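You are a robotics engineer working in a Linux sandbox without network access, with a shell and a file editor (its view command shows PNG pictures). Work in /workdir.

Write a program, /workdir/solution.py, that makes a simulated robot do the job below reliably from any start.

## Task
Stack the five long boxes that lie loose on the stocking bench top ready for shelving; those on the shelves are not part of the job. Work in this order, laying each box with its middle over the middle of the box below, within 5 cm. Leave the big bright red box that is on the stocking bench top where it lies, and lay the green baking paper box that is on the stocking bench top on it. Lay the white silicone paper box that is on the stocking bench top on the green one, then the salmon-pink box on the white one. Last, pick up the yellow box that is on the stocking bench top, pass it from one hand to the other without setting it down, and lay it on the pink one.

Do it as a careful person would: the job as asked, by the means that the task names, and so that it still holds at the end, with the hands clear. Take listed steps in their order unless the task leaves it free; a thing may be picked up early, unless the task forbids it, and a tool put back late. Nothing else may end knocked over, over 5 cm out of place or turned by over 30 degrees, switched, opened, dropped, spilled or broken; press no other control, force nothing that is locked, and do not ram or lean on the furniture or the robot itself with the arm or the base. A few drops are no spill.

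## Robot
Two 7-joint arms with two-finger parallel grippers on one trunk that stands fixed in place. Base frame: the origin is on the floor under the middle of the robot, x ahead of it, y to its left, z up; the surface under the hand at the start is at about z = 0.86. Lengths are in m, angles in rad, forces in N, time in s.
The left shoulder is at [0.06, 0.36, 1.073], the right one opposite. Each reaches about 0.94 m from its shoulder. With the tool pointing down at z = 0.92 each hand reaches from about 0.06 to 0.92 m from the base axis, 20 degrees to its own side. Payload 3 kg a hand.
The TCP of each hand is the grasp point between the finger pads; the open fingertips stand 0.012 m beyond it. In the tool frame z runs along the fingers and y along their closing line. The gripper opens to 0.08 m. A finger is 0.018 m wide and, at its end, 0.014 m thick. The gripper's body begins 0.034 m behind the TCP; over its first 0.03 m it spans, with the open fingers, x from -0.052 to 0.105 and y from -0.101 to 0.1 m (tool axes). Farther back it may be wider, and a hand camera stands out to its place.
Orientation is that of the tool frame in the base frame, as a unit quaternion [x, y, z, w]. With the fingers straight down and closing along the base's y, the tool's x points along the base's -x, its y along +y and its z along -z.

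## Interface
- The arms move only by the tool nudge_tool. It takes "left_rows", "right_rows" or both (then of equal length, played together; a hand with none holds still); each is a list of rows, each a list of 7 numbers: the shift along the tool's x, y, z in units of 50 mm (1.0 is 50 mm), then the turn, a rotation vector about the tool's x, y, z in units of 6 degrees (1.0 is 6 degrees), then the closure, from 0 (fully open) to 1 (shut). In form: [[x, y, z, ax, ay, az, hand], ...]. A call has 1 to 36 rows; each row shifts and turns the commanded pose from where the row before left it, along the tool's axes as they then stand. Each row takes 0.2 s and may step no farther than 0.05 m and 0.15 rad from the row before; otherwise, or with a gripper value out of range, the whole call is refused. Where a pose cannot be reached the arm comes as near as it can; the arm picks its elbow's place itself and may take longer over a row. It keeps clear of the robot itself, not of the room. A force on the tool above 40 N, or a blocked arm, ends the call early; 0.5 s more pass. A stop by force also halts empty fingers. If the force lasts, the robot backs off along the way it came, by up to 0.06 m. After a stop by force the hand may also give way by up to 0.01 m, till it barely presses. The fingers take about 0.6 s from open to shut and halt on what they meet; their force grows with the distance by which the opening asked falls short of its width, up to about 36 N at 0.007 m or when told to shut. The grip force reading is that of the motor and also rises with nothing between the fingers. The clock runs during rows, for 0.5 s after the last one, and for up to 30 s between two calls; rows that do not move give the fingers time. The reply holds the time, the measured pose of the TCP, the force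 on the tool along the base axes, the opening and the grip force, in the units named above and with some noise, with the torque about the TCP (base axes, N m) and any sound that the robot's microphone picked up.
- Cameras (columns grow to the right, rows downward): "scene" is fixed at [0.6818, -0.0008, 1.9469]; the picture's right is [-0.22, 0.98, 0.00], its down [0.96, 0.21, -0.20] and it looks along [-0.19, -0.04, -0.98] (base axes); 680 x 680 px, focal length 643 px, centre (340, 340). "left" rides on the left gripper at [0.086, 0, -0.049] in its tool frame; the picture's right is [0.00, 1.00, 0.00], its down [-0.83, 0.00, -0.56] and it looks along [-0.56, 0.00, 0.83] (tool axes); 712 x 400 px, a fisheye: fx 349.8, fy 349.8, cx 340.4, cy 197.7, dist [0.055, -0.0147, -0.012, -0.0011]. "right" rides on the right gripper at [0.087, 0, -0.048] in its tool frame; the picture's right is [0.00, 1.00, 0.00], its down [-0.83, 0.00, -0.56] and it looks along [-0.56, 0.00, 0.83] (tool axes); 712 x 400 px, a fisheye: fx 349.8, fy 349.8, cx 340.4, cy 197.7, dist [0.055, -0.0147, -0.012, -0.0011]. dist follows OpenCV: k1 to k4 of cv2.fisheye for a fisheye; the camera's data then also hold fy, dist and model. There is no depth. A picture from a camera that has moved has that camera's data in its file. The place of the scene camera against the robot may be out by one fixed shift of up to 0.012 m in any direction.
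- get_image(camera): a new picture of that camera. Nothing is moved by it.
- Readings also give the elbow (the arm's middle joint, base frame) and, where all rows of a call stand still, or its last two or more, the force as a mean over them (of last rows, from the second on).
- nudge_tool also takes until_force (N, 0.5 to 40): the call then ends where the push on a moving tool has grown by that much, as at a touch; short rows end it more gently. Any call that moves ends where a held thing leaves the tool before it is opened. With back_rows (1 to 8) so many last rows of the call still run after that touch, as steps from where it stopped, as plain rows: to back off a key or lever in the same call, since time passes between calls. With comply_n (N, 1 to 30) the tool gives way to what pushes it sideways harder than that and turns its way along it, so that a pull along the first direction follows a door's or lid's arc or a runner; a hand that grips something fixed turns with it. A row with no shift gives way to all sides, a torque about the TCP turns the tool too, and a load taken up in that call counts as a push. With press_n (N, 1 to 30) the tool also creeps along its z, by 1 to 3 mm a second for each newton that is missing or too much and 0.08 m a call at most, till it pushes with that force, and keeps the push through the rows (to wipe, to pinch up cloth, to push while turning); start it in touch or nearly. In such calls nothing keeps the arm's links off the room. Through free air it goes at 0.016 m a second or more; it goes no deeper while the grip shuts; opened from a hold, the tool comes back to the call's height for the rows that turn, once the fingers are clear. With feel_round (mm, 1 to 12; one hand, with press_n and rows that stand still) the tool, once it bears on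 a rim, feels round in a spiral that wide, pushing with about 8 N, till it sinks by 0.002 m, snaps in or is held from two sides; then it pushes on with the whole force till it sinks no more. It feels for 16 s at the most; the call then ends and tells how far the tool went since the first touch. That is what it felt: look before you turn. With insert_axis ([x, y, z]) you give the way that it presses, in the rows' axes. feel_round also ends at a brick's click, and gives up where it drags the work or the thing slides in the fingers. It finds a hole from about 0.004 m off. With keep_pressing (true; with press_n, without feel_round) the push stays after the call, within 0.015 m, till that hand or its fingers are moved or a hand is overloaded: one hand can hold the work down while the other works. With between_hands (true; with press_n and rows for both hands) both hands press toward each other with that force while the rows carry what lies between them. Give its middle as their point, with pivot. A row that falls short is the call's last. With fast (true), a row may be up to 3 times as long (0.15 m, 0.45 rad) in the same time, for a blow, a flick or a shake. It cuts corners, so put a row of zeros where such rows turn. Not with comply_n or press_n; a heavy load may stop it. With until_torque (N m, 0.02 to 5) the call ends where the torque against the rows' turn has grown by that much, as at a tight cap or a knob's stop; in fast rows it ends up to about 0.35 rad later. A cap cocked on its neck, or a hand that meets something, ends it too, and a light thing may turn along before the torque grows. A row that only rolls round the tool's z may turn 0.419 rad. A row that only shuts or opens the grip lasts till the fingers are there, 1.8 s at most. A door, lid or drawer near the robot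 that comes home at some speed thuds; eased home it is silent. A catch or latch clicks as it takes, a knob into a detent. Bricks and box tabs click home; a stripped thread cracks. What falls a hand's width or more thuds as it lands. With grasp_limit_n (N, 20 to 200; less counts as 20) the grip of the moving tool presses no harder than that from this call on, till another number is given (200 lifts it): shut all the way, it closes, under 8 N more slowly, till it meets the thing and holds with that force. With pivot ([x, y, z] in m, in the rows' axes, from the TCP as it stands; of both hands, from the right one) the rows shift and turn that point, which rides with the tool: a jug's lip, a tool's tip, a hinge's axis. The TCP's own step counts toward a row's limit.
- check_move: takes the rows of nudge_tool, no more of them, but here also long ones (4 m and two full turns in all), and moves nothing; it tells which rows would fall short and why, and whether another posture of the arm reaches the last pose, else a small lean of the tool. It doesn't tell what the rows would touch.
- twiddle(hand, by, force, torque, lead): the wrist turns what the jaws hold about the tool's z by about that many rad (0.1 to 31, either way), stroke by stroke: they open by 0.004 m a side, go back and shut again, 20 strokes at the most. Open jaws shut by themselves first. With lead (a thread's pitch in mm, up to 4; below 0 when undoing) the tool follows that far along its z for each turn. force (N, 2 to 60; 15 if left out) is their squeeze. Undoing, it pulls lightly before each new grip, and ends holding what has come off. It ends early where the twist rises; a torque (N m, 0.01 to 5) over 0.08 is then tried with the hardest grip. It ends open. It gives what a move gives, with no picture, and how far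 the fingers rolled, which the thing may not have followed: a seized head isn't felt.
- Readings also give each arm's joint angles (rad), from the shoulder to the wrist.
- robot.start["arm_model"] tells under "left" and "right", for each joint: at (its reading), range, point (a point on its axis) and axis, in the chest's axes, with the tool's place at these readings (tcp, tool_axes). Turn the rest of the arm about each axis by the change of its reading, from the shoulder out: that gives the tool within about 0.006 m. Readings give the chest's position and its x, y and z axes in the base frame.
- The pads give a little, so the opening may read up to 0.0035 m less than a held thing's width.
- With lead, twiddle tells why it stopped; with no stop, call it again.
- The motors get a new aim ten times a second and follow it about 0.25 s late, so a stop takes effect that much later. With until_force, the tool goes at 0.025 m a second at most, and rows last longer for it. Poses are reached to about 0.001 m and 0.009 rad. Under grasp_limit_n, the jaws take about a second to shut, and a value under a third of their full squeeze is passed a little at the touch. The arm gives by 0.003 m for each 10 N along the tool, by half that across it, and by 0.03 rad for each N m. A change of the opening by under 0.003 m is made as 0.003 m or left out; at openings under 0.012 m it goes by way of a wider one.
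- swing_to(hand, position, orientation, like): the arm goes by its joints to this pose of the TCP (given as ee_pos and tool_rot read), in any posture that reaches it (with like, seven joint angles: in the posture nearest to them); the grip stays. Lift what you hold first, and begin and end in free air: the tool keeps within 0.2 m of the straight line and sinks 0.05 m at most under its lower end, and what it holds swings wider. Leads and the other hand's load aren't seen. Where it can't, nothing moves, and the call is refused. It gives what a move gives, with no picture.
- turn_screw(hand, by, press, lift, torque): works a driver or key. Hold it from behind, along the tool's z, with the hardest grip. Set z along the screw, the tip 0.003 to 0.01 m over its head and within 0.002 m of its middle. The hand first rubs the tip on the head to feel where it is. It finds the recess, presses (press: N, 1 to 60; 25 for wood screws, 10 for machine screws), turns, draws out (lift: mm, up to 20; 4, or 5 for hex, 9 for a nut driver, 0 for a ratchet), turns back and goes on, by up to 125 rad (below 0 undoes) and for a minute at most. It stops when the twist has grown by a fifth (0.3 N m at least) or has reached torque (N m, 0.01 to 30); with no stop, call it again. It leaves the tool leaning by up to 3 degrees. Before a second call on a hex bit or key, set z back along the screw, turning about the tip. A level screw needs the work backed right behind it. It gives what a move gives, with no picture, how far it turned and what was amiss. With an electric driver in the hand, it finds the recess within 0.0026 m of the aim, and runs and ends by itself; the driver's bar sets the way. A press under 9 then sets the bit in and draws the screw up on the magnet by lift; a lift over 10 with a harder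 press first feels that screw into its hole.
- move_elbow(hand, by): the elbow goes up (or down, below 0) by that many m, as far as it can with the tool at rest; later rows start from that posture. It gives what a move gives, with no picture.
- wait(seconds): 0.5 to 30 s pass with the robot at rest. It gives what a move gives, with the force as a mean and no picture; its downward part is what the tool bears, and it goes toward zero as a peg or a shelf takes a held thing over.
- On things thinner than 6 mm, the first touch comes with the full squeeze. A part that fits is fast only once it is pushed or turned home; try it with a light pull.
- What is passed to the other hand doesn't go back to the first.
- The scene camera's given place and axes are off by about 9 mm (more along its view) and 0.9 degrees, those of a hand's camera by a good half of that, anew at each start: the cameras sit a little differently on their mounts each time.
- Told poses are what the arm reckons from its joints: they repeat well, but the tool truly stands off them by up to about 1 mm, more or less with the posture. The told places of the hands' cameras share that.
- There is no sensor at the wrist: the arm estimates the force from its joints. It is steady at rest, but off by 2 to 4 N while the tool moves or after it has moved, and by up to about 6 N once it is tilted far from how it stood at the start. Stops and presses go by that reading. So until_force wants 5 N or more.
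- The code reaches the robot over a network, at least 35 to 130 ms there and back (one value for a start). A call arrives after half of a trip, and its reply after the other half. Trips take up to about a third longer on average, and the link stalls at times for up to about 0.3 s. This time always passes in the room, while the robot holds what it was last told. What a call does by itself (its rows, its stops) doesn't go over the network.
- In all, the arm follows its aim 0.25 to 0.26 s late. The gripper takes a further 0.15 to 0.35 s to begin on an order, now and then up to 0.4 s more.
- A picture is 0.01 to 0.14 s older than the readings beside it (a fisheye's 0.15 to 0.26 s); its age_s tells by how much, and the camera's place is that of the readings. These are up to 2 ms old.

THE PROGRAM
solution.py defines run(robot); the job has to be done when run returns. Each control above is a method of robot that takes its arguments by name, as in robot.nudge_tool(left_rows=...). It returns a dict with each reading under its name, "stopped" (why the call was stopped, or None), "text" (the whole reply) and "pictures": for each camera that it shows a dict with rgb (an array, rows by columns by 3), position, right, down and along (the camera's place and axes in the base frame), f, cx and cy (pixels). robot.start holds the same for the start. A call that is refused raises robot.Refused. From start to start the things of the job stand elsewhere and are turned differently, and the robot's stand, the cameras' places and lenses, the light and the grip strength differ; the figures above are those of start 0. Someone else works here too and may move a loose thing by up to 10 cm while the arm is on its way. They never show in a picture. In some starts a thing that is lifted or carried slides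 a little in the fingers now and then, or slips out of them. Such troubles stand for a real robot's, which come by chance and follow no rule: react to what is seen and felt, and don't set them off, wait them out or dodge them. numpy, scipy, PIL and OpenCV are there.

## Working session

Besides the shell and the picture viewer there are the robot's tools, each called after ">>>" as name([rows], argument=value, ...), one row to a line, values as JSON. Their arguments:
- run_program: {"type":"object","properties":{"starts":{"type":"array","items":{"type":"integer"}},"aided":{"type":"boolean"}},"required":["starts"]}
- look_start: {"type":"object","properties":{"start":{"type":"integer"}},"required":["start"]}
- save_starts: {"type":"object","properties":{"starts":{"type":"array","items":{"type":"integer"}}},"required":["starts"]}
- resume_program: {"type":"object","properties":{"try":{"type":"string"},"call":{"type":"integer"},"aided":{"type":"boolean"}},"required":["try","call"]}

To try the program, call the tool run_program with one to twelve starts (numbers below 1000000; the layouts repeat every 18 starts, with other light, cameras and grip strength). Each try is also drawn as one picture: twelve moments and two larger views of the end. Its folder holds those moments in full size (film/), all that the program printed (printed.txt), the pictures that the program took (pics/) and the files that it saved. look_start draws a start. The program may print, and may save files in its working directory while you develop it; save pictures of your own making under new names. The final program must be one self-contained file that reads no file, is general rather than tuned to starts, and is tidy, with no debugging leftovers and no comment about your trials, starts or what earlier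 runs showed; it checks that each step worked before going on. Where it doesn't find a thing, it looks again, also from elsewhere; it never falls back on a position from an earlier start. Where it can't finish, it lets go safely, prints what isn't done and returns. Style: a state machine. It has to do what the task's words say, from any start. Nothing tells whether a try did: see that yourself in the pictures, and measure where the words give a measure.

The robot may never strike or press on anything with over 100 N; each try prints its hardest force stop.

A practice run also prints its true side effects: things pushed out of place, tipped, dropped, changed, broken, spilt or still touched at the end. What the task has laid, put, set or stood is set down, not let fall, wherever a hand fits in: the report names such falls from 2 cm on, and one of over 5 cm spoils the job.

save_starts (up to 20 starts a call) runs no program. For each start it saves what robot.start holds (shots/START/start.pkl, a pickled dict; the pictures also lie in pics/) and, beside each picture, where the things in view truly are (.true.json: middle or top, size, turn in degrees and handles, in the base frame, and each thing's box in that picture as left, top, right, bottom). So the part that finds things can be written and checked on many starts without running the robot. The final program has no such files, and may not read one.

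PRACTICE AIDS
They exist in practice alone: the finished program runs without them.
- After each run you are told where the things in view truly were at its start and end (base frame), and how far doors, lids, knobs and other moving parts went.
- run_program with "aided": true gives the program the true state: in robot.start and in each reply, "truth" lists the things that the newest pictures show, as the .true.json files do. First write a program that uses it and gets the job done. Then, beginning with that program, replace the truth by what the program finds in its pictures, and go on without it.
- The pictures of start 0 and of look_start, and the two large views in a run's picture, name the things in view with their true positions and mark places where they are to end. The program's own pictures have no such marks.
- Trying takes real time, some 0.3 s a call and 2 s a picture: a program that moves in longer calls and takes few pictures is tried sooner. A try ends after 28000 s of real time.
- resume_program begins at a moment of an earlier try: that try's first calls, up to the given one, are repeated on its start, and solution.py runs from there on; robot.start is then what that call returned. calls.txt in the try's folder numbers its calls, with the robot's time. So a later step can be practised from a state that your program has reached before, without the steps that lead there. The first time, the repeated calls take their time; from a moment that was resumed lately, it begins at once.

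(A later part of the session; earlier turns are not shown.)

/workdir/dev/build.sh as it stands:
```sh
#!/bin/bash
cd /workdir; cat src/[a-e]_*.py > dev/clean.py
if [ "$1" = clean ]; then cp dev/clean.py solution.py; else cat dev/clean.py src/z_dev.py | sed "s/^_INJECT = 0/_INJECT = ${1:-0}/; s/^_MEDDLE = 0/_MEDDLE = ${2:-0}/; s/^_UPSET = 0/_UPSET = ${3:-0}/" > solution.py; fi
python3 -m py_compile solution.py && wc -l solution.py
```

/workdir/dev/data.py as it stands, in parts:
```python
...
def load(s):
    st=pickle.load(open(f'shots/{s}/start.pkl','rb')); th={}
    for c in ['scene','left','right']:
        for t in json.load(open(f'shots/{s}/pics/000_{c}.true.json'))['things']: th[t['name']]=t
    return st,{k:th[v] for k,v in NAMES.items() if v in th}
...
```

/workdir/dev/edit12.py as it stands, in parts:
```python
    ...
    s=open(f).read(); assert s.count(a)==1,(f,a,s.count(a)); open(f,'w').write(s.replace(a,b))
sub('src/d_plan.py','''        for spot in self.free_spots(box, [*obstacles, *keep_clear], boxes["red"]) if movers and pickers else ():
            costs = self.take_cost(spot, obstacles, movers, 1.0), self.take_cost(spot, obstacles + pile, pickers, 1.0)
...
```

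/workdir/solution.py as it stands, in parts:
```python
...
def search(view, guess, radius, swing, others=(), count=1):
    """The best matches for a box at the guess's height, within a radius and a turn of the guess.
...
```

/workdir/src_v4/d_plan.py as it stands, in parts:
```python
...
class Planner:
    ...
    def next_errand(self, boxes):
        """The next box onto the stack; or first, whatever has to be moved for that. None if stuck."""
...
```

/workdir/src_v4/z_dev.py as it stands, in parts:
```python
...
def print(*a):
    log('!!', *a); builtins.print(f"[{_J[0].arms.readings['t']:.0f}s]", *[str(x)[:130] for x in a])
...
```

View /workdir/runs/069_start500013/film.png

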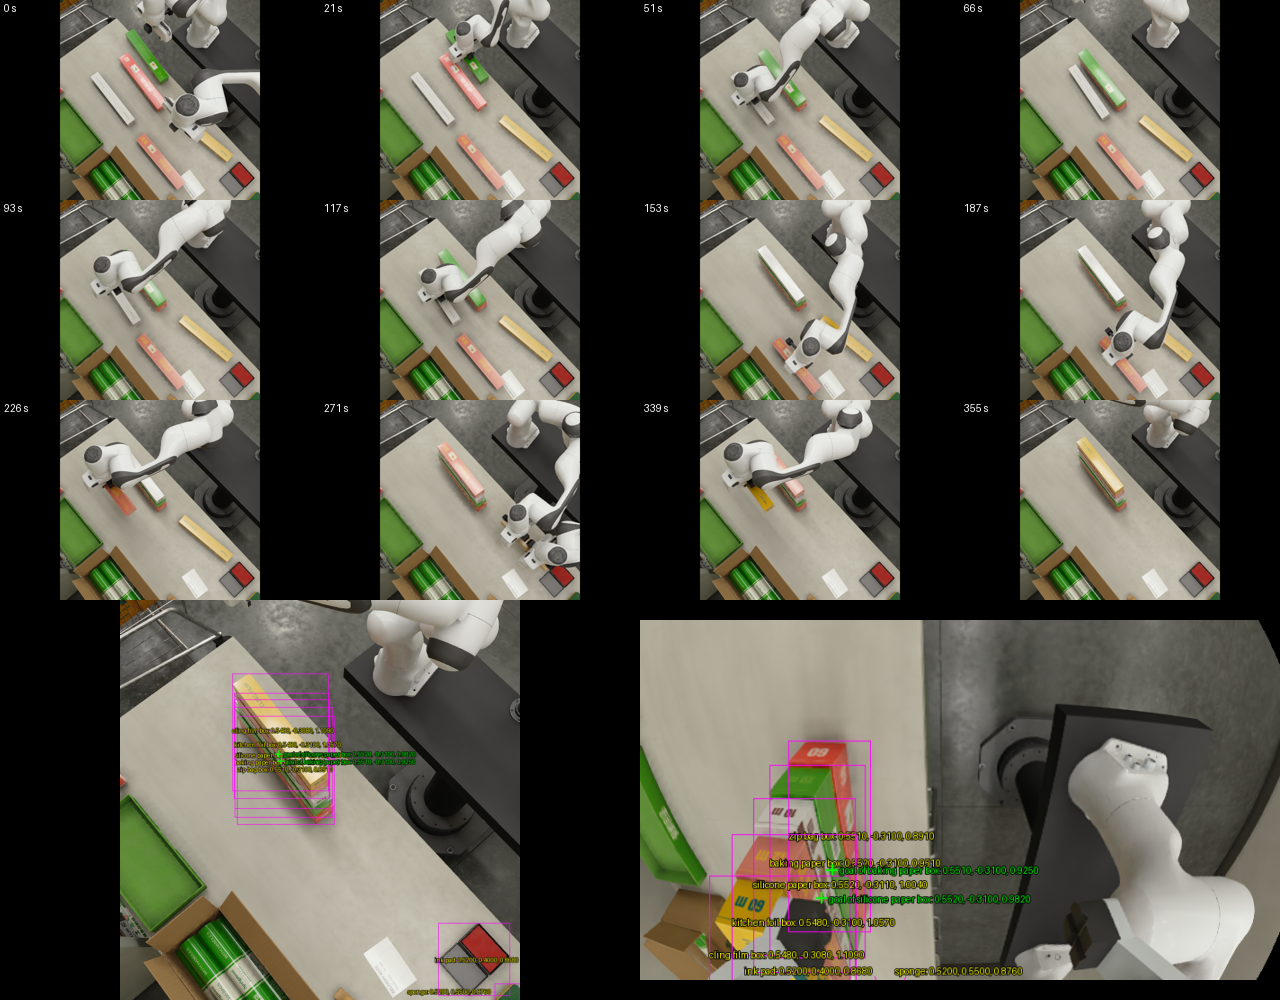

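>>> run_program(starts=[500016,500017,500018,500019,500020,500021,610009,610011,610017,610002,610016,610010])

```text
start 500016: the program ran to its end; ended at 177 s after 105 calls; force stops 0; side effects: none; picture: runs/070_start500016/film.png
truly, at the start (base frame, m): baking paper box middle [0.407, -0.368, 0.889], turned 73.0 degrees; zip bag box middle [0.543, -0.29, 0.891], turned -90.0 degrees; silicone paper box middle [0.726, -0.367, 0.885], turned -85.0 degrees; kitchen foil box middle [0.655, 0.08, 0.888], turned -90.0 degrees; cling film box middle [0.434, 0.182, 0.885], turned 48.0 degrees; front carton flap middle [0.794, 0.055, 1.007], turned to 128.0 degrees (shut 0.0, open 150.0); right carton flap middle [0.905, -0.119, 1.01], turned to 112.0 degrees (shut 0.0, open 150.0); handle bag roll middle [0.879, 0.057, 0.935], turned -90.0 degrees; handle bag roll middle [0.852, 0.057, 0.89], turned -90.0 degrees; rubber stamp middle [0.73, 0.265, 0.899], turned -82.0 degrees; delivery note middle [0.61, 0.27, 0.86], turned -94.0 degrees; left carton flap middle [0.905, 0.226, 1.011], turned to 108.0 degrees (shut 0.0, open 150.0); handle bag roll middle [0.931, 0.055, 0.935], turned -90.0 degrees; open carton middle [0.905, 0.055, 0.916], turned -90.0 degrees
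truly, at the end (base frame, m): baking paper box middle [0.542, -0.29, 0.95], turned 90.0 degrees; zip bag box middle [0.543, -0.29, 0.891], turned -90.0 degrees; silicone paper box middle [0.541, -0.289, 1.004], turned -90.0 degrees; kitchen foil box middle [0.54, -0.289, 1.057], turned -90.0 degrees; cling film box middle [0.539, -0.291, 1.109], turned 90.0 degrees; sponge middle [0.42, 0.55, 0.876]; ink pad middle [0.42, 0.4, 0.868], turned -90.0 degrees; kitchen scale middle [0.655, 0.605, 0.869], turned 0.0 degrees
truly, parts that move: front carton flap turns from 0 (shut) to 150 (open) degrees: 128 at the start, 128 to 128 on the way, 128 at the end; right carton flap turns from 0 (shut) to 150 (open) degrees: 112 at the start, 112 to 112 on the way, 112 at the end; left carton flap turns from 0 (shut) to 150 (open) degrees: 108 at the start, 108 to 108 on the way, 108 at the end; clear key slides from 0 (shut) to 4 (open) mm: -0 at the start, -0 to -0 on the way, -0 at the end; print key slides from 0 (shut) to 4 (open) mm: -0 at the start, -0 to -0 on the way, -0 at the end; kitchen scale tare button slides from 0 (shut) to 2 (open) mm: -0 at the start, -0 to -0 on the way, -0 at the end; station power switch turns from -12 (shut) to 12 (open) degrees: 12 at the start, 12 to 12 on the way, 12 at the end
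The five boxes are stacked.

start 500017: the program ran to its end; ended at 204 s after 123 calls; force stops 0; side effects: none; picture: runs/070_start500017/film.png
truly, at the start (base frame, m): baking paper box middle [0.51, -0.288, 0.889], turned -71.0 degrees; zip bag box middle [0.643, -0.14, 0.891], turned -90.0 degrees; silicone paper box middle [0.802, -0.197, 0.885], turned -117.0 degrees; kitchen foil box middle [0.755, 0.23, 0.888], turned -90.0 degrees; cling film box middle [0.59, 0.307, 0.885], turned -76.0 degrees; front carton flap middle [0.894, 0.205, 1.007], turned to 128.0 degrees (shut 0.0, open 150.0); delivery note middle [0.71, 0.42, 0.86], turned -94.0 degrees; rubber stamp middle [0.83, 0.415, 0.899], turned -82.0 degrees; ink pad middle [0.52, 0.55, 0.868], turned -90.0 degrees; handle bag roll middle [0.952, 0.207, 0.89], turned -90.0 degrees; handle bag roll middle [0.979, 0.207, 0.935], turned -90.0 degrees
truly, at the end (base frame, m): baking paper box middle [0.644, -0.139, 0.951], turned -90.0 degrees; zip bag box middle [0.643, -0.14, 0.891], turned -90.0 degrees; silicone paper box middle [0.643, -0.138, 1.004], turned -90.0 degrees; kitchen foil box middle [0.643, -0.136, 1.057], turned -90.0 degrees; cling film box middle [0.646, -0.137, 1.109], turned -90.0 degrees; ink pad middle [0.52, 0.55, 0.868], turned -90.0 degrees; sponge middle [0.52, 0.7, 0.876]
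truly, parts that move: front carton flap turns from 0 (shut) to 150 (open) degrees: 128 at the start, 128 to 128 on the way, 128 at the end; right cupboard door turns from 0 (shut) to 105 (open) degrees: 0 at the start, 0 to 0 on the way, 0 at the end; right carton flap turns from 0 (shut) to 150 (open) degrees: 112 at the start, 112 to 112 on the way, 112 at the end; left carton flap turns from 0 (shut) to 150 (open) degrees: 108 at the start, 108 to 108 on the way, 108 at the end; clear key slides from 0 (shut) to 4 (open) mm: -0 at the start, -0 to -0 on the way, -0 at the end; station power switch turns from -12 (shut) to 12 (open) degrees: 12 at the start, 12 to 12 on the way, 12 at the end; print key slides from 0 (shut) to 4 (open) mm: -0 at the start, -0 to -0 on the way, -0 at the end
Setback in grasp: the green box sat badly in the fingers
The five boxes are stacked.

start 500018: the program ran to its end; ended at 433 s after 244 calls; force stops 0; side effects: none; picture: runs/070_start500018/film.png
truly, at the start (base frame, m): baking paper box middle [0.536, -0.255, 0.889], turned -90.0 degrees; zip bag box middle [0.702, -0.31, 0.891], turned 82.0 degrees; silicone paper box middle [0.862, -0.361, 0.885], turned -85.0 degrees; kitchen foil box middle [0.805, 0.13, 0.888], turned -90.0 degrees; cling film box middle [0.685, 0.194, 0.885], turned 88.0 degrees; front carton flap middle [0.944, 0.105, 1.007], turned to 128.0 degrees (shut 0.0, open 150.0); delivery note middle [0.76, 0.32, 0.86], turned -94.0 degrees; rubber stamp middle [0.88, 0.315, 0.899], turned -82.0 degrees
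truly, at the end (base frame, m): baking paper box middle [0.703, -0.309, 0.95], turned -99.0 degrees; zip bag box middle [0.702, -0.31, 0.891], turned 82.0 degrees; silicone paper box middle [0.703, -0.306, 1.004], turned -98.0 degrees; kitchen foil box middle [0.702, -0.305, 1.056], turned -98.0 degrees; cling film box middle [0.702, -0.305, 1.109], turned 82.0 degrees; sponge middle [0.57, 0.6, 0.876]; ink pad middle [0.57, 0.45, 0.868], turned -90.0 degrees
truly, parts that move: front carton flap turns from 0 (shut) to 150 (open) degrees: 128 at the start, 128 to 128 on the way, 128 at the end; right cupboard door turns from 0 (shut) to 105 (open) degrees: 0 at the start, 0 to 0 on the way, 0 at the end; right carton flap turns from 0 (shut) to 150 (open) degrees: 112 at the start, 112 to 112 on the way, 112 at the end; left carton flap turns from 0 (shut) to 150 (open) degrees: 108 at the start, 108 to 108 on the way, 108 at the end; clear key slides from 0 (shut) to 4 (open) mm: -0 at the start, -0 to -0 on the way, -0 at the end; print key slides from 0 (shut) to 4 (open) mm: -0 at the start, -0 to -0 on the way, -0 at the end; station power switch turns from -12 (shut) to 12 (open) degrees: 12 at the start, 12 to 12 on the way, 12 at the end
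Setback in aim: the right hand did not get there: stopped in row 5 (right hand): the held thing left the tool; the commanded pose is now the measured one
Setback in grasp: the right hand did not get there: stopped in row 6 (right hand): the held thing left the tool; the commanded pose is now the measured one
Setback in lay: the right hand did not get there: stopped in row 4 (right hand): the held thing left the tool; the commanded pose is now the measured one
Setback in aim: the right hand did not get there: stopped in row 6 (right hand): the held thing left the tool; the commanded pose is now the measured one
Setback in pass: the left hand did not get there: stopped in row 8 (left hand): the held thing left the tool; the commanded pose is now the measured one
Setback in pass: the left hand did not get there: stopped in row 5 (left hand): the held thing left the tool; the commanded pose is now the measured one
The five boxes are stacked.

start 500019: the program ran to its end; ended at 205 s after 122 calls; force stops 0; side effects: none; picture: runs/070_start500019/film.png
truly, at the start (base frame, m): baking paper box middle [0.491, -0.325, 0.889], turned 86.0 degrees; zip bag box middle [0.658, -0.383, 0.891], turned -86.0 degrees; silicone paper box middle [0.749, -0.221, 0.885], turned 93.0 degrees; kitchen foil box middle [0.705, 0.13, 0.888], turned -90.0 degrees; cling film box middle [0.451, 0.153, 0.885], turned -99.0 degrees
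truly, at the end (base frame, m): baking paper box middle [0.658, -0.382, 0.95], turned 94.0 degrees; zip bag box middle [0.658, -0.383, 0.891], turned -86.0 degrees; silicone paper box middle [0.657, -0.381, 1.004], turned 94.0 degrees; kitchen foil box middle [0.658, -0.38, 1.057], turned -86.0 degrees; cling film box middle [0.656, -0.379, 1.109], turned -86.0 degrees; sponge middle [0.47, 0.6, 0.876]; ink pad middle [0.47, 0.45, 0.868], turned -90.0 degrees
truly, parts that move: right carton flap turns from 0 (shut) to 150 (open) degrees: 112 at the start, 112 to 112 on the way, 112 at the end; front carton flap turns from 0 (shut) to 150 (open) degrees: 128 at the start, 128 to 128 on the way, 128 at the end; back carton flap turns from 0 (shut) to 150 (open) degrees: 102 at the start, 102 to 102 on the way, 102 at the end; top bench drawer slides from 0 (shut) to 400 (open) mm: 0 at the start, 0 to 0 on the way, 0 at the end; left carton flap turns from 0 (shut) to 150 (open) degrees: 108 at the start, 108 to 108 on the way, 108 at the end; clear key slides from 0 (shut) to 4 (open) mm: -0 at the start, -0 to -0 on the way, -0 at the end
The five boxes are stacked.

start 500020: the program ran to its end; ended at 316 s after 168 calls; force stops 0; side effects: none; picture: runs/070_start500020/film.png
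truly, at the start (base frame, m): baking paper box middle [0.41, -0.116, 0.889], turned -90.0 degrees; zip bag box middle [0.524, -0.139, 0.891], turned 99.0 degrees; silicone paper box middle [0.694, -0.262, 0.885], turned 74.0 degrees; kitchen foil box middle [0.655, 0.23, 0.888], turned -90.0 degrees; cling film box middle [0.445, 0.262, 0.885], turned -63.0 degrees; front carton flap middle [0.794, 0.205, 1.007], turned to 128.0 degrees (shut 0.0, open 150.0); right carton flap middle [0.905, 0.031, 1.01], turned to 112.0 degrees (shut 0.0, open 150.0); handle bag roll middle [0.879, 0.207, 0.935], turned -90.0 degrees; handle bag roll middle [0.852, 0.207, 0.89], turned -90.0 degrees; delivery note middle [0.61, 0.42, 0.86], turned -94.0 degrees
truly, at the end (base frame, m): baking paper box middle [0.527, -0.139, 0.951], turned -81.0 degrees; zip bag box middle [0.524, -0.139, 0.891], turned 99.0 degrees; silicone paper box middle [0.527, -0.139, 1.004], turned 99.0 degrees; kitchen foil box middle [0.53, -0.133, 1.057], turned -80.0 degrees; cling film box middle [0.531, -0.132, 1.109], turned -80.0 degrees; ink pad middle [0.42, 0.55, 0.868], turned -90.0 degrees; sponge middle [0.42, 0.7, 0.876]; delivery note middle [0.611, 0.42, 0.86], turned -94.0 degrees
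truly, parts that move: front carton flap turns from 0 (shut) to 150 (open) degrees: 128 at the start, 128 to 128 on the way, 128 at the end; right carton flap turns from 0 (shut) to 150 (open) degrees: 112 at the start, 112 to 112 on the way, 112 at the end; back carton flap turns from 0 (shut) to 150 (open) degrees: 102 at the start, 102 to 102 on the way, 102 at the end; left carton flap turns from 0 (shut) to 150 (open) degrees: 108 at the start, 108 to 108 on the way, 108 at the end; clear key slides from 0 (shut) to 4 (open) mm: -0 at the start, -0 to -0 on the way, -0 at the end; print key slides from 0 (shut) to 4 (open) mm: -0 at the start, -0 to -0 on the way, -0 at the end; station power switch turns from -12 (shut) to 12 (open) degrees: 12 at the start, 12 to 12 on the way, 12 at the end; top bench drawer slides from 0 (shut) to 400 (open) mm: 0 at the start, 0 to 0 on the way, 0 at the end
Setback in aim: the right hand did not get there: stopped in row 9 (right hand): the held thing left the tool; the commanded pose is now the measured one
Setback in aim: the right hand did not get there: stopped in row 6 (right hand): the held thing left the tool; the commanded pose is now the measured one
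Setback in grasp: the yellow box sat badly in the fingers
The five boxes are stacked.

start 500021: the program ran to its end; ended at 172 s after 105 calls; force stops 0; side effects: none; picture: runs/070_start500021/film.png
truly, at the start (base frame, m): baking paper box middle [0.392, -0.181, 0.889], turned 79.0 degrees; zip bag box middle [0.587, -0.253, 0.891], turned 105.0 degrees; silicone paper box middle [0.74, -0.195, 0.885], turned -78.0 degrees; kitchen foil box middle [0.655, 0.23, 0.888], turned -90.0 degrees; cling film box middle [0.469, 0.269, 0.885], turned -79.0 degrees; front carton flap middle [0.794, 0.205, 1.007], turned to 128.0 degrees (shut 0.0, open 150.0); handle bag roll middle [0.879, 0.207, 0.935], turned -90.0 degrees; right carton flap middle [0.905, 0.031, 1.01], turned to 112.0 degrees (shut 0.0, open 150.0); left carton flap middle [0.905, 0.376, 1.011], turned to 108.0 degrees (shut 0.0, open 150.0); handle bag roll middle [0.852, 0.207, 0.89], turned -90.0 degrees; handle bag roll middle [0.931, 0.205, 0.935], turned -90.0 degrees; back carton flap middle [1.0, 0.205, 1.016], turned to 102.0 degrees (shut 0.0, open 150.0); open carton middle [0.905, 0.205, 0.916], turned -90.0 degrees; rubber stamp middle [0.73, 0.415, 0.899], turned -82.0 degrees; delivery note middle [0.61, 0.42, 0.86], turned -94.0 degrees; handle bag roll middle [0.958, 0.203, 0.89], turned -90.0 degrees
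truly, at the end (base frame, m): baking paper box middle [0.588, -0.253, 0.95], turned 105.0 degrees; zip bag box middle [0.587, -0.253, 0.891], turned 105.0 degrees; silicone paper box middle [0.586, -0.254, 1.004], turned -75.0 degrees; kitchen foil box middle [0.585, -0.253, 1.057], turned -75.0 degrees; cling film box middle [0.584, -0.252, 1.109], turned -75.0 degrees; ink pad middle [0.42, 0.55, 0.868], turned -90.0 degrees; sponge middle [0.42, 0.7, 0.876]; delivery note middle [0.612, 0.42, 0.86], turned -94.0 degrees
truly, parts that move: front carton flap turns from 0 (shut) to 150 (open) degrees: 128 at the start, 128 to 128 on the way, 128 at the end; right carton flap turns from 0 (shut) to 150 (open) degrees: 112 at the start, 112 to 112 on the way, 112 at the end; left carton flap turns from 0 (shut) to 150 (open) degrees: 108 at the start, 108 to 108 on the way, 108 at the end; back carton flap turns from 0 (shut) to 150 (open) degrees: 102 at the start, 102 to 102 on the way, 102 at the end; clear key slides from 0 (shut) to 4 (open) mm: -0 at the start, -0 to -0 on the way, -0 at the end; station power switch turns from -12 (shut) to 12 (open) degrees: 12 at the start, 12 to 12 on the way, 12 at the end; print key slides from 0 (shut) to 4 (open) mm: -0 at the start, -0 to -0 on the way, -0 at the end; kitchen scale tare button slides from 0 (shut) to 2 (open) mm: -0 at the start, -0 to -0 on the way, -0 at the end
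The five boxes are stacked.

start 610009: the program ran to its end; ended at 195 s after 122 calls; force stops 0; side effects: none; picture: runs/070_start610009/film.png
truly, at the start (base frame, m): baking paper box middle [0.397, -0.354, 0.889], turned -89.0 degrees; zip bag box middle [0.543, -0.29, 0.891], turned -90.0 degrees; silicone paper box middle [0.645, -0.387, 0.885], turned 101.0 degrees; kitchen foil box middle [0.655, 0.08, 0.888], turned -90.0 degrees; cling film box middle [0.444, 0.012, 0.885], turned -178.0 degrees; front carton flap middle [0.794, 0.055, 1.007], turned to 128.0 degrees (shut 0.0, open 150.0); delivery note middle [0.61, 0.27, 0.86], turned -94.0 degrees; handle bag roll middle [0.879, 0.057, 0.935], turned -90.0 degrees; handle bag roll middle [0.852, 0.057, 0.89], turned -90.0 degrees; rubber stamp middle [0.73, 0.265, 0.899], turned -82.0 degrees; right carton flap middle [0.905, -0.119, 1.01], turned to 112.0 degrees (shut 0.0, open 150.0)
truly, at the end (base frame, m): baking paper box middle [0.542, -0.289, 0.951], turned -90.0 degrees; zip bag box middle [0.543, -0.29, 0.891], turned -90.0 degrees; silicone paper box middle [0.54, -0.291, 1.004], turned 90.0 degrees; kitchen foil box middle [0.538, -0.291, 1.057], turned -90.0 degrees; cling film box middle [0.538, -0.292, 1.109], turned -90.0 degrees; ink pad middle [0.42, 0.4, 0.868], turned -90.0 degrees; kitchen scale middle [0.655, 0.605, 0.869], turned 0.0 degrees
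truly, parts that move: front carton flap turns from 0 (shut) to 150 (open) degrees: 128 at the start, 128 to 128 on the way, 128 at the end; right carton flap turns from 0 (shut) to 150 (open) degrees: 112 at the start, 112 to 112 on the way, 112 at the end; left carton flap turns from 0 (shut) to 150 (open) degrees: 108 at the start, 108 to 108 on the way, 108 at the end; clear key slides from 0 (shut) to 4 (open) mm: -0 at the start, -0 to -0 on the way, -0 at the end; print key slides from 0 (shut) to 4 (open) mm: -0 at the start, -0 to -0 on the way, -0 at the end
The five boxes are stacked.

start 610011: the program ran to its end; ended at 301 s after 176 calls; force stops 0; side effects: none; picture: runs/070_start610011/film.png
truly, at the start (base frame, m): baking paper box middle [0.434, -0.414, 0.889], turned 84.0 degrees; zip bag box middle [0.551, -0.31, 0.891], turned -94.0 degrees; silicone paper box middle [0.736, -0.342, 0.885], turned -92.0 degrees; kitchen foil box middle [0.755, 0.08, 0.888], turned -90.0 degrees; cling film box middle [0.504, 0.144, 0.885], turned -82.0 degrees; front carton flap middle [0.894, 0.055, 1.007], turned to 128.0 degrees (shut 0.0, open 150.0); delivery note middle [0.71, 0.27, 0.86], turned -94.0 degrees; handle bag roll middle [0.952, 0.057, 0.89], turned -90.0 degrees; handle bag roll middle [0.979, 0.057, 0.935], turned -90.0 degrees; rubber stamp middle [0.83, 0.265, 0.899], turned -82.0 degrees; right carton flap middle [1.005, -0.119, 1.01], turned to 112.0 degrees (shut 0.0, open 150.0); open carton middle [1.005, 0.055, 0.916], turned -90.0 degrees
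truly, at the end (base frame, m): baking paper box middle [0.552, -0.31, 0.951], turned 86.0 degrees; zip bag box middle [0.551, -0.31, 0.891], turned -94.0 degrees; silicone paper box middle [0.551, -0.311, 1.004], turned -94.0 degrees; kitchen foil box middle [0.551, -0.307, 1.057], turned -94.0 degrees; cling film box middle [0.552, -0.305, 1.109], turned -94.0 degrees; sponge middle [0.52, 0.55, 0.876]; ink pad middle [0.52, 0.4, 0.868], turned -90.0 degrees
truly, parts that move: front carton flap turns from 0 (shut) to 150 (open) degrees: 128 at the start, 128 to 128 on the way, 128 at the end; right carton flap turns from 0 (shut) to 150 (open) degrees: 112 at the start, 112 to 112 on the way, 112 at the end; right cupboard door turns from 0 (shut) to 105 (open) degrees: 0 at the start, 0 to 0 on the way, 0 at the end; left carton flap turns from 0 (shut) to 150 (open) degrees: 108 at the start, 108 to 108 on the way, 108 at the end; clear key slides from 0 (shut) to 4 (open) mm: -0 at the start, -0 to -0 on the way, -0 at the end; top bench drawer slides from 0 (shut) to 400 (open) mm: 0 at the start, 0 to 0 on the way, 0 at the end; back carton flap turns from 0 (shut) to 150 (open) degrees: 102 at the start, 102 to 102 on the way, 102 at the end; print key slides from 0 (shut) to 4 (open) mm: -0 at the start, -0 to -0 on the way, -0 at the end
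Setback in aim: the right hand did not get there: stopped in row 14 (right hand): the held thing left the tool; the commanded pose is now the measured one
Setback in lay: the right hand did not get there: stopped in row 10 (right hand): the held thing left the tool; the commanded pose is now the measured one
Setback in grasp: the yellow box sat badly in the fingers
The five boxes are stacked.

start 610017: the program ran to its end; ended at 275 s after 162 calls; force stops 0; side effects: none; picture: runs/070_start610017/film.png
truly, at the start (base frame, m): baking paper box middle [0.491, -0.325, 0.889], turned 86.0 degrees; zip bag box middle [0.658, -0.383, 0.891], turned -86.0 degrees; silicone paper box middle [0.749, -0.221, 0.885], turned 93.0 degrees; kitchen foil box middle [0.705, 0.13, 0.888], turned -90.0 degrees; cling film box middle [0.451, 0.153, 0.885], turned -99.0 degrees; front carton flap middle [0.844, 0.105, 1.007], turned to 128.0 degrees (shut 0.0, open 150.0); delivery note middle [0.66, 0.32, 0.86], turned -94.0 degrees; rubber stamp middle [0.78, 0.315, 0.899], turned -82.0 degrees; handle bag roll middle [0.929, 0.107, 0.935], turned -90.0 degrees; left carton flap middle [0.955, 0.276, 1.011], turned to 108.0 degrees (shut 0.0, open 150.0); handle bag roll middle [0.902, 0.107, 0.89], turned -90.0 degrees; right carton flap middle [0.955, -0.069, 1.01], turned to 112.0 degrees (shut 0.0, open 150.0); handle bag roll middle [0.981, 0.105, 0.935], turned -90.0 degrees; open carton middle [0.955, 0.105, 0.916], turned -90.0 degrees; clear key middle [0.843, 0.404, 0.901], slid to -0.0 (shut 0.0, open 0.004); back carton flap middle [1.05, 0.105, 1.016], turned to 102.0 degrees (shut 0.0, open 150.0)
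truly, at the end (base frame, m): baking paper box middle [0.659, -0.382, 0.951], turned 94.0 degrees; zip bag box middle [0.658, -0.383, 0.891], turned -86.0 degrees; silicone paper box middle [0.659, -0.382, 1.004], turned 94.0 degrees; kitchen foil box middle [0.66, -0.38, 1.057], turned -86.0 degrees; cling film box middle [0.661, -0.383, 1.109], turned -85.0 degrees; sponge middle [0.47, 0.6, 0.876]; ink pad middle [0.47, 0.45, 0.868], turned -90.0 degrees
truly, parts that move: front carton flap turns from 0 (shut) to 150 (open) degrees: 128 at the start, 128 to 128 on the way, 128 at the end; left carton flap turns from 0 (shut) to 150 (open) degrees: 108 at the start, 108 to 108 on the way, 108 at the end; right carton flap turns from 0 (shut) to 150 (open) degrees: 112 at the start, 112 to 112 on the way, 112 at the end; clear key slides from 0 (shut) to 4 (open) mm: -0 at the start, -0 to -0 on the way, -0 at the end; back carton flap turns from 0 (shut) to 150 (open) degrees: 102 at the start, 102 to 102 on the way, 102 at the end; top bench drawer slides from 0 (shut) to 400 (open) mm: 0 at the start, 0 to 0 on the way, 0 at the end
Setback in aim: the right hand did not get there: stopped in row 33 (right hand): the held thing left the tool; the commanded pose is now the measured one
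Setback in aim: the right hand did not get there: stopped in row 6 (right hand): the held thing left the tool; the commanded pose is now the measured one
The five boxes are stacked.

start 610002: the program ran to its end; ended at 228 s after 141 calls; force stops 0; side effects: none; picture: runs/070_start610002/film.png
truly, at the start (base frame, m): baking paper box middle [0.465, -0.147, 0.889], turned -93.0 degrees; zip bag box middle [0.67, -0.251, 0.891], turned 78.0 degrees; silicone paper box middle [0.832, -0.12, 0.885], turned -97.0 degrees; kitchen foil box middle [0.755, 0.23, 0.888], turned -90.0 degrees; cling film box middle [0.525, 0.251, 0.885], turned 77.0 degrees; front carton flap middle [0.894, 0.205, 1.007], turned to 128.0 degrees (shut 0.0, open 150.0); delivery note middle [0.71, 0.42, 0.86], turned -94.0 degrees
truly, at the end (base frame, m): baking paper box middle [0.669, -0.251, 0.95], turned -101.0 degrees; zip bag box middle [0.67, -0.251, 0.891], turned 79.0 degrees; silicone paper box middle [0.668, -0.254, 1.004], turned -101.0 degrees; kitchen foil box middle [0.668, -0.252, 1.057], turned -101.0 degrees; cling film box middle [0.667, -0.25, 1.109], turned 79.0 degrees; ink pad middle [0.52, 0.55, 0.868], turned -90.0 degrees; sponge middle [0.52, 0.7, 0.876]
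truly, parts that move: front carton flap turns from 0 (shut) to 150 (open) degrees: 128 at the start, 128 to 128.1 on the way, 128.1 at the end; right carton flap turns from 0 (shut) to 150 (open) degrees: 112 at the start, 112 to 112 on the way, 112 at the end; right cupboard door turns from 0 (shut) to 105 (open) degrees: 0 at the start, 0 to 0 on the way, 0 at the end; left carton flap turns from 0 (shut) to 150 (open) degrees: 108 at the start, 108 to 108 on the way, 108 at the end; clear key slides from 0 (shut) to 4 (open) mm: -0 at the start, -0 to -0 on the way, -0 at the end; print key slides from 0 (shut) to 4 (open) mm: -0 at the start, -0 to -0 on the way, -0 at the end
The five boxes are stacked.

start 610016: the program ran to its end; ended at 203 s after 124 calls; force stops 0; side effects: none; picture: runs/070_start610016/film.png
truly, at the start (base frame, m): baking paper box middle [0.536, -0.255, 0.889], turned -90.0 degrees; zip bag box middle [0.702, -0.31, 0.891], turned 82.0 degrees; silicone paper box middle [0.862, -0.361, 0.885], turned -85.0 degrees; kitchen foil box middle [0.805, 0.13, 0.888], turned -90.0 degrees; cling film box middle [0.685, 0.194, 0.885], turned 88.0 degrees; front carton flap middle [0.944, 0.105, 1.007], turned to 128.0 degrees (shut 0.0, open 150.0); delivery note middle [0.76, 0.32, 0.86], turned -94.0 degrees; rubber stamp middle [0.88, 0.315, 0.899], turned -82.0 degrees; handle bag roll middle [1.029, 0.107, 0.935], turned -90.0 degrees; handle bag roll middle [1.002, 0.107, 0.89], turned -90.0 degrees
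truly, at the end (base frame, m): baking paper box middle [0.703, -0.31, 0.95], turned -98.0 degrees; zip bag box middle [0.702, -0.31, 0.891], turned 82.0 degrees; silicone paper box middle [0.703, -0.307, 1.004], turned -98.0 degrees; kitchen foil box middle [0.703, -0.306, 1.056], turned -98.0 degrees; cling film box middle [0.703, -0.304, 1.109], turned 82.0 degrees; sponge middle [0.57, 0.6, 0.876]; ink pad middle [0.57, 0.45, 0.868], turned -90.0 degrees
truly, parts that move: front carton flap turns from 0 (shut) to 150 (open) degrees: 128 at the start, 128 to 128 on the way, 128 at the end; right cupboard door turns from 0 (shut) to 105 (open) degrees: 0 at the start, 0 to 0 on the way, 0 at the end; right carton flap turns from 0 (shut) to 150 (open) degrees: 112 at the start, 112 to 112 on the way, 112 at the end; left carton flap turns from 0 (shut) to 150 (open) degrees: 108 at the start, 108 to 108 on the way, 108 at the end; clear key slides from 0 (shut) to 4 (open) mm: -0 at the start, -0 to -0 on the way, -0 at the end; print key slides from 0 (shut) to 4 (open) mm: -0 at the start, -0 to -0 on the way, -0 at the end; station power switch turns from -12 (shut) to 12 (open) degrees: 12 at the start, 12 to 12 on the way, 12 at the end
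The five boxes are stacked.

start 610010: the program ran to its end; ended at 214 s after 124 calls; force stops 0; side effects: none; picture: runs/070_start610010/film.png
truly, at the start (base frame, m): baking paper box middle [0.454, -0.048, 0.889], turned -96.0 degrees; zip bag box middle [0.659, -0.098, 0.891], turned -109.0 degrees; silicone paper box middle [0.824, -0.125, 0.885], turned 102.0 degrees; kitchen foil box middle [0.755, 0.28, 0.888], turned -90.0 degrees; cling film box middle [0.477, 0.332, 0.885], turned -69.0 degrees; front carton flap middle [0.894, 0.255, 1.007], turned to 128.0 degrees (shut 0.0, open 150.0); delivery note middle [0.71, 0.47, 0.86], turned -94.0 degrees; rubber stamp middle [0.83, 0.465, 0.899], turned -82.0 degrees
truly, at the end (base frame, m): baking paper box middle [0.661, -0.098, 0.951], turned -109.0 degrees; zip bag box middle [0.659, -0.098, 0.891], turned -109.0 degrees; silicone paper box middle [0.661, -0.103, 1.004], turned 71.0 degrees; kitchen foil box middle [0.659, -0.104, 1.057], turned -109.0 degrees; cling film box middle [0.659, -0.11, 1.109], turned -109.0 degrees; ink pad middle [0.52, 0.6, 0.868], turned -90.0 degrees; sponge middle [0.52, 0.75, 0.876]
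truly, parts that move: front carton flap turns from 0 (shut) to 150 (open) degrees: 128 at the start, 128 to 128 on the way, 128 at the end; right cupboard door turns from 0 (shut) to 105 (open) degrees: 0 at the start, 0 to 0 on the way, 0 at the end; right carton flap turns from 0 (shut) to 150 (open) degrees: 112 at the start, 112 to 112 on the way, 112 at the end; left carton flap turns from 0 (shut) to 150 (open) degrees: 108 at the start, 108 to 108 on the way, 108 at the end; clear key slides from 0 (shut) to 4 (open) mm: -0 at the start, -0 to -0 on the way, -0 at the end
Setback in grasp: the green box sat badly in the fingers
The five boxes are stacked.
```

View /workdir/runs/070_start500018/film.png

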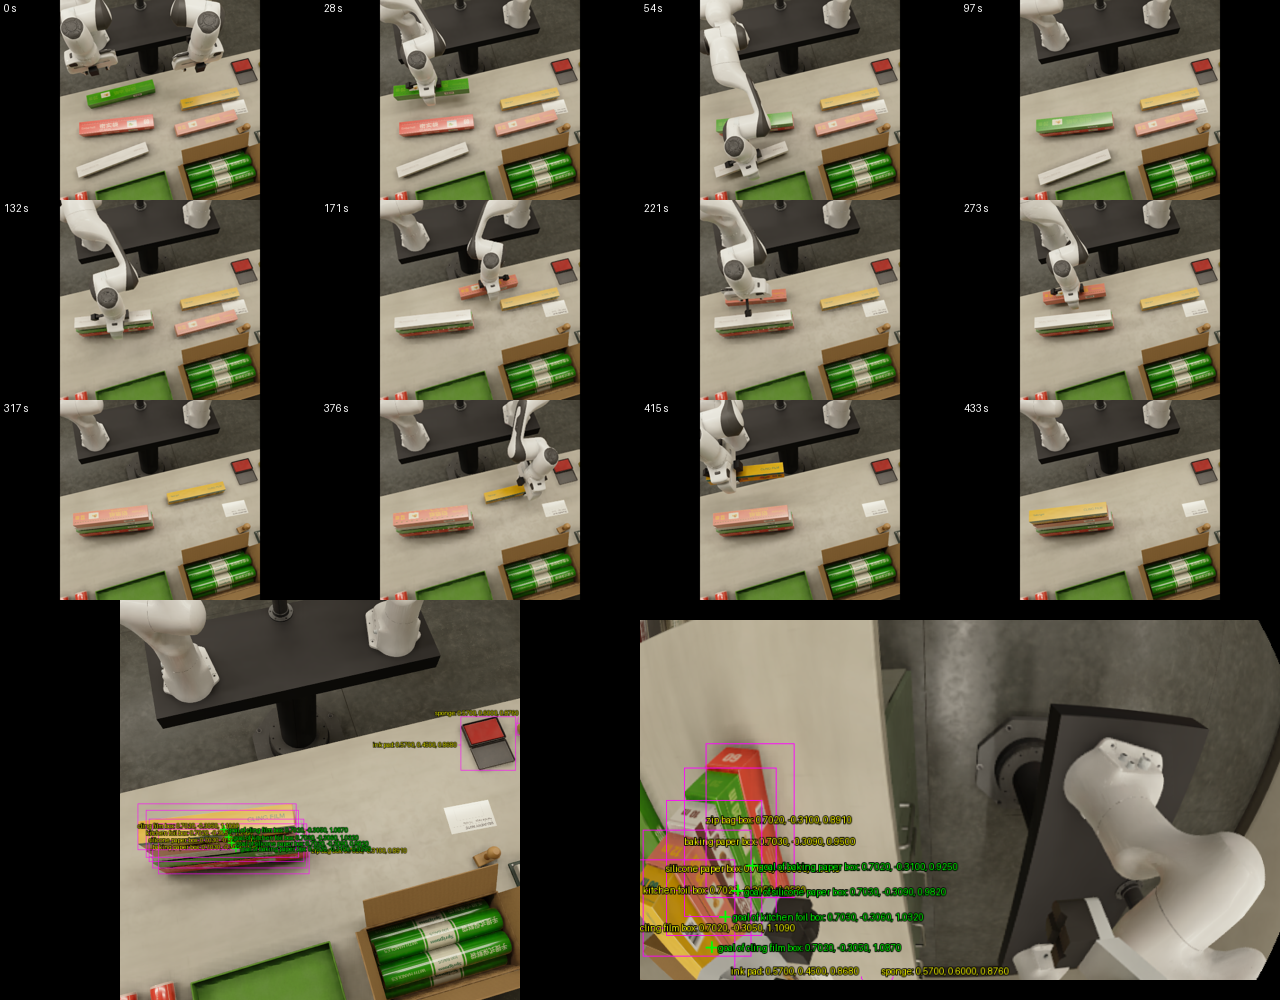

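```bash
cd /workdir && python3 - <<'EOF'
import glob,json,numpy as np
for d in sorted(glob.glob('runs/069_*')+glob.glob('runs/070_*')):
    fs=sorted(glob.glob(d+'/pics/*.json'),key=lambda f:int(f.split('/')[-1].split('_')[0]))
    s=''
    for f in fs:
        if 'true' in f or '/000_' in f: continue
        j=json.load(open(f)); cam=f.split('_')[-1][:-5]
        if cam=='scene': s+='s'; continue
        tilt=np.degrees(np.arccos(-j['along'][2]))
        s+=cam[0].upper() if tilt>43 else cam[0]
    p=open(d+'/printed.txt').read()
    print(d[5:],'slips',p.count('left the tool'),'slid',p.count('sat badly'),'tail',s[-42:])
EOF
md5sum solution.py dev/solution_v4.py runs/070_start500018/solution.py
```

```text
069_start500004 slips 0 slid 0 tail rsrrsrrrsrsrrsrllslllrrsrsrrsrlLsLRLsRRsrs
069_start500005 slips 1 slid 0 tail srsrrsrllslllrrsrsrrsrlLsLRLsrlrrrsrsrrsrs
069_start500006 slips 0 slid 0 tail srlrrsrsrrsrrrsrsrrsrllslsllsllLsLRLsRRsrs
069_start500007 slips 0 slid 0 tail rsrrsrrrsrsrrsrllslllrrsrsrrsrlLsLRLsRRsrs
069_start500008 slips 0 slid 0 tail srlrrsrsrrsrrrsrsrrsrrrsrsrrsrlLsLRLsRRsrs
069_start500009 slips 1 slid 1 tail srsrrsrrrsrsrrsrsrrsrrrsrsrrsrlLsLRLsRRsrs
069_start500010 slips 1 slid 0 tail srrrsrsrrsrrrsrsrrsrlLsLRLsrrrrrrrsrsrrsrs
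069_start500011 slips 0 slid 0 tail rrrrrsrsrrsrrrsrsrrsrrrsrsrrsrlLsLRLsRRsrs
069_start500012 slips 0 slid 0 tail srlllslsllslrrsrsrrsrllslsllsllLsLRLsRRsrs
069_start500013 slips 3 slid 0 tail srrsrrrsllrllrrsrsrrsrlLsLRLsrllrrsrsrrsrs
069_start500014 slips 0 slid 0 tail srlllslsllslrrsrsrrsrllslsllslrRsRLRsLLsls
069_start500015 slips 0 slid 0 tail srlllslsllslllslsllslllslsllslrRsRLRsLLsls
070_start500016 slips 0 slid 0 tail srlrrsrsrrsrrrsrsrrsrrrsrsrrsrlLsLRLsRRsrs
070_start500017 slips 0 slid 1 tail srsrrsrsrrsrrrsrsrrsrllslsllsllLsLRLsRRsrs
070_start500018 slips 6 slid 0 tail rsrrrrrsrsrrsrlLsLsllllLsLsllllLsLRLsRRsrs
070_start500019 slips 0 slid 0 tail rrrrrsrsrrsrrrsrsrrsrrrsrsrrsrlLsLRLsRRsrs
070_start500020 slips 2 slid 1 tail llslsllsllLsLRLsrllrrsrsrllrrsrsrrsrsrrsrs
070_start500021 slips 0 slid 0 tail srlrrsrsrrsrrrsrsrrsrllslsllsllLsLRLsRRsrs
070_start610002 slips 0 slid 0 tail rsrrsrrrsrsrrsrllslllrrsrsrrsrlLsLRLsRRsrs
070_start610009 slips 0 slid 0 tail rrrrrsrsrrsrrrsrsrrsrrrsrsrrsrlLsLRLsRRsrs
070_start610010 slips 0 slid 1 tail srsllslsllslrrsrsrrsrllslsllsllLsLRLsRRsrs
070_start610011 slips 2 slid 1 tail srrrrrsrsrsrrrrrrrsrsrrsrlLsLslLsLRLsRRsrs
070_start610016 slips 0 slid 0 tail rsrrsrrrsrsrrsrllslllrrsrsrrsrlLsLRLsRRsrs
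070_start610017 slips 2 slid 0 tail srrsrrrsrsrrrrrsrsrrsrlLsLRLsrrrrrsrsrrsrs
9969d136a04412081e5df9812a4fb33a  solution.py
9969d136a04412081e5df9812a4fb33a  dev/solution_v4.py
9969d136a04412081e5df9812a4fb33a  runs/070_start500018/solution.py
```

```bash
cd /workdir && python3 - <<'EOF'
import glob,re
n=0;post=0
for f in sorted(glob.glob('runs/*/log.txt')):
    L=open(f).read().splitlines()
    ps=[i for i,l in enumerate(L) if l.startswith('pass_over')]
    if not ps: continue
    n+=1
    giver=[re.search(r'yellow (left|right)',l).group(1) for l in L[:ps[0]] if l.startswith('plan') and re.search(r'yellow (left|right)',l)]
    after=[re.search(r'yellow (left|right)',l).group(1) for l in L[ps[0]:] if l.startswith('plan') and re.search(r'yellow (left|right)',l)]
    post+=bool(after)
    if giver and giver[-1] in after: print(f,giver[-1],after,len(ps))
print(n,'logged tries with a pass;',post,'handled yellow again after it')
EOF
grep -n "taker = None" -B3 -A3 solution.py | sed -n 1,40p
```

```text
runs/015_start23/log.txt left ['left', 'right'] 1
runs/027_start27/log.txt left ['left', 'right'] 1
runs/028_start45/log.txt left ['right', 'right', 'right', 'right', 'right', 'left', 'right', 'left', 'left'] 3
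153 logged tries with a pass; 41 handled yellow again after it
1046-    def __init__(self, bench):
1047-        self.bench = bench
1048-        self.failed = []   # poses of the tool that did not work out
1049:        self.taker = None  # the hand to which the last box has been passed
1050-
1051-    def hands_for(self, box):
1052-        """A box that has been passed stays with its taker."""
--
1284-            if errand:
1285-                return errand
1286-        if self.taker:
1287:            self.taker = None
1288-            return self.next_errand(boxes)
1289-        return None
1290-
```

```bash
cd /workdir && python3 - <<'EOF'
f='src/d_plan.py'; s=open(f).read()
a='''        if self.taker:
            self.taker = None
            return self.next_errand(boxes)
'''
assert s.count(a)==1; open(f,'w').write(s.replace(a,''))
EOF
dev/build.sh clean && diff dev/solution_v4.py solution.py; cp solution.py dev/solution_v5.py; md5sum solution.py; python3 -c "print([ (n,n%18) for n in range(720000,720012)])"
```

```text
1937 solution.py
1286,1288d1285
<         if self.taker:
<             self.taker = None
<             return self.next_errand(boxes)
7b8ab1c4acfc7b3692fff729299a7ff1  solution.py
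[(720000, 0), (720001, 1), (720002, 2), (720003, 3), (720004, 4), (720005, 5), (720006, 6), (720007, 7), (720008, 8), (720009, 9), (720010, 10), (720011, 11)]
```

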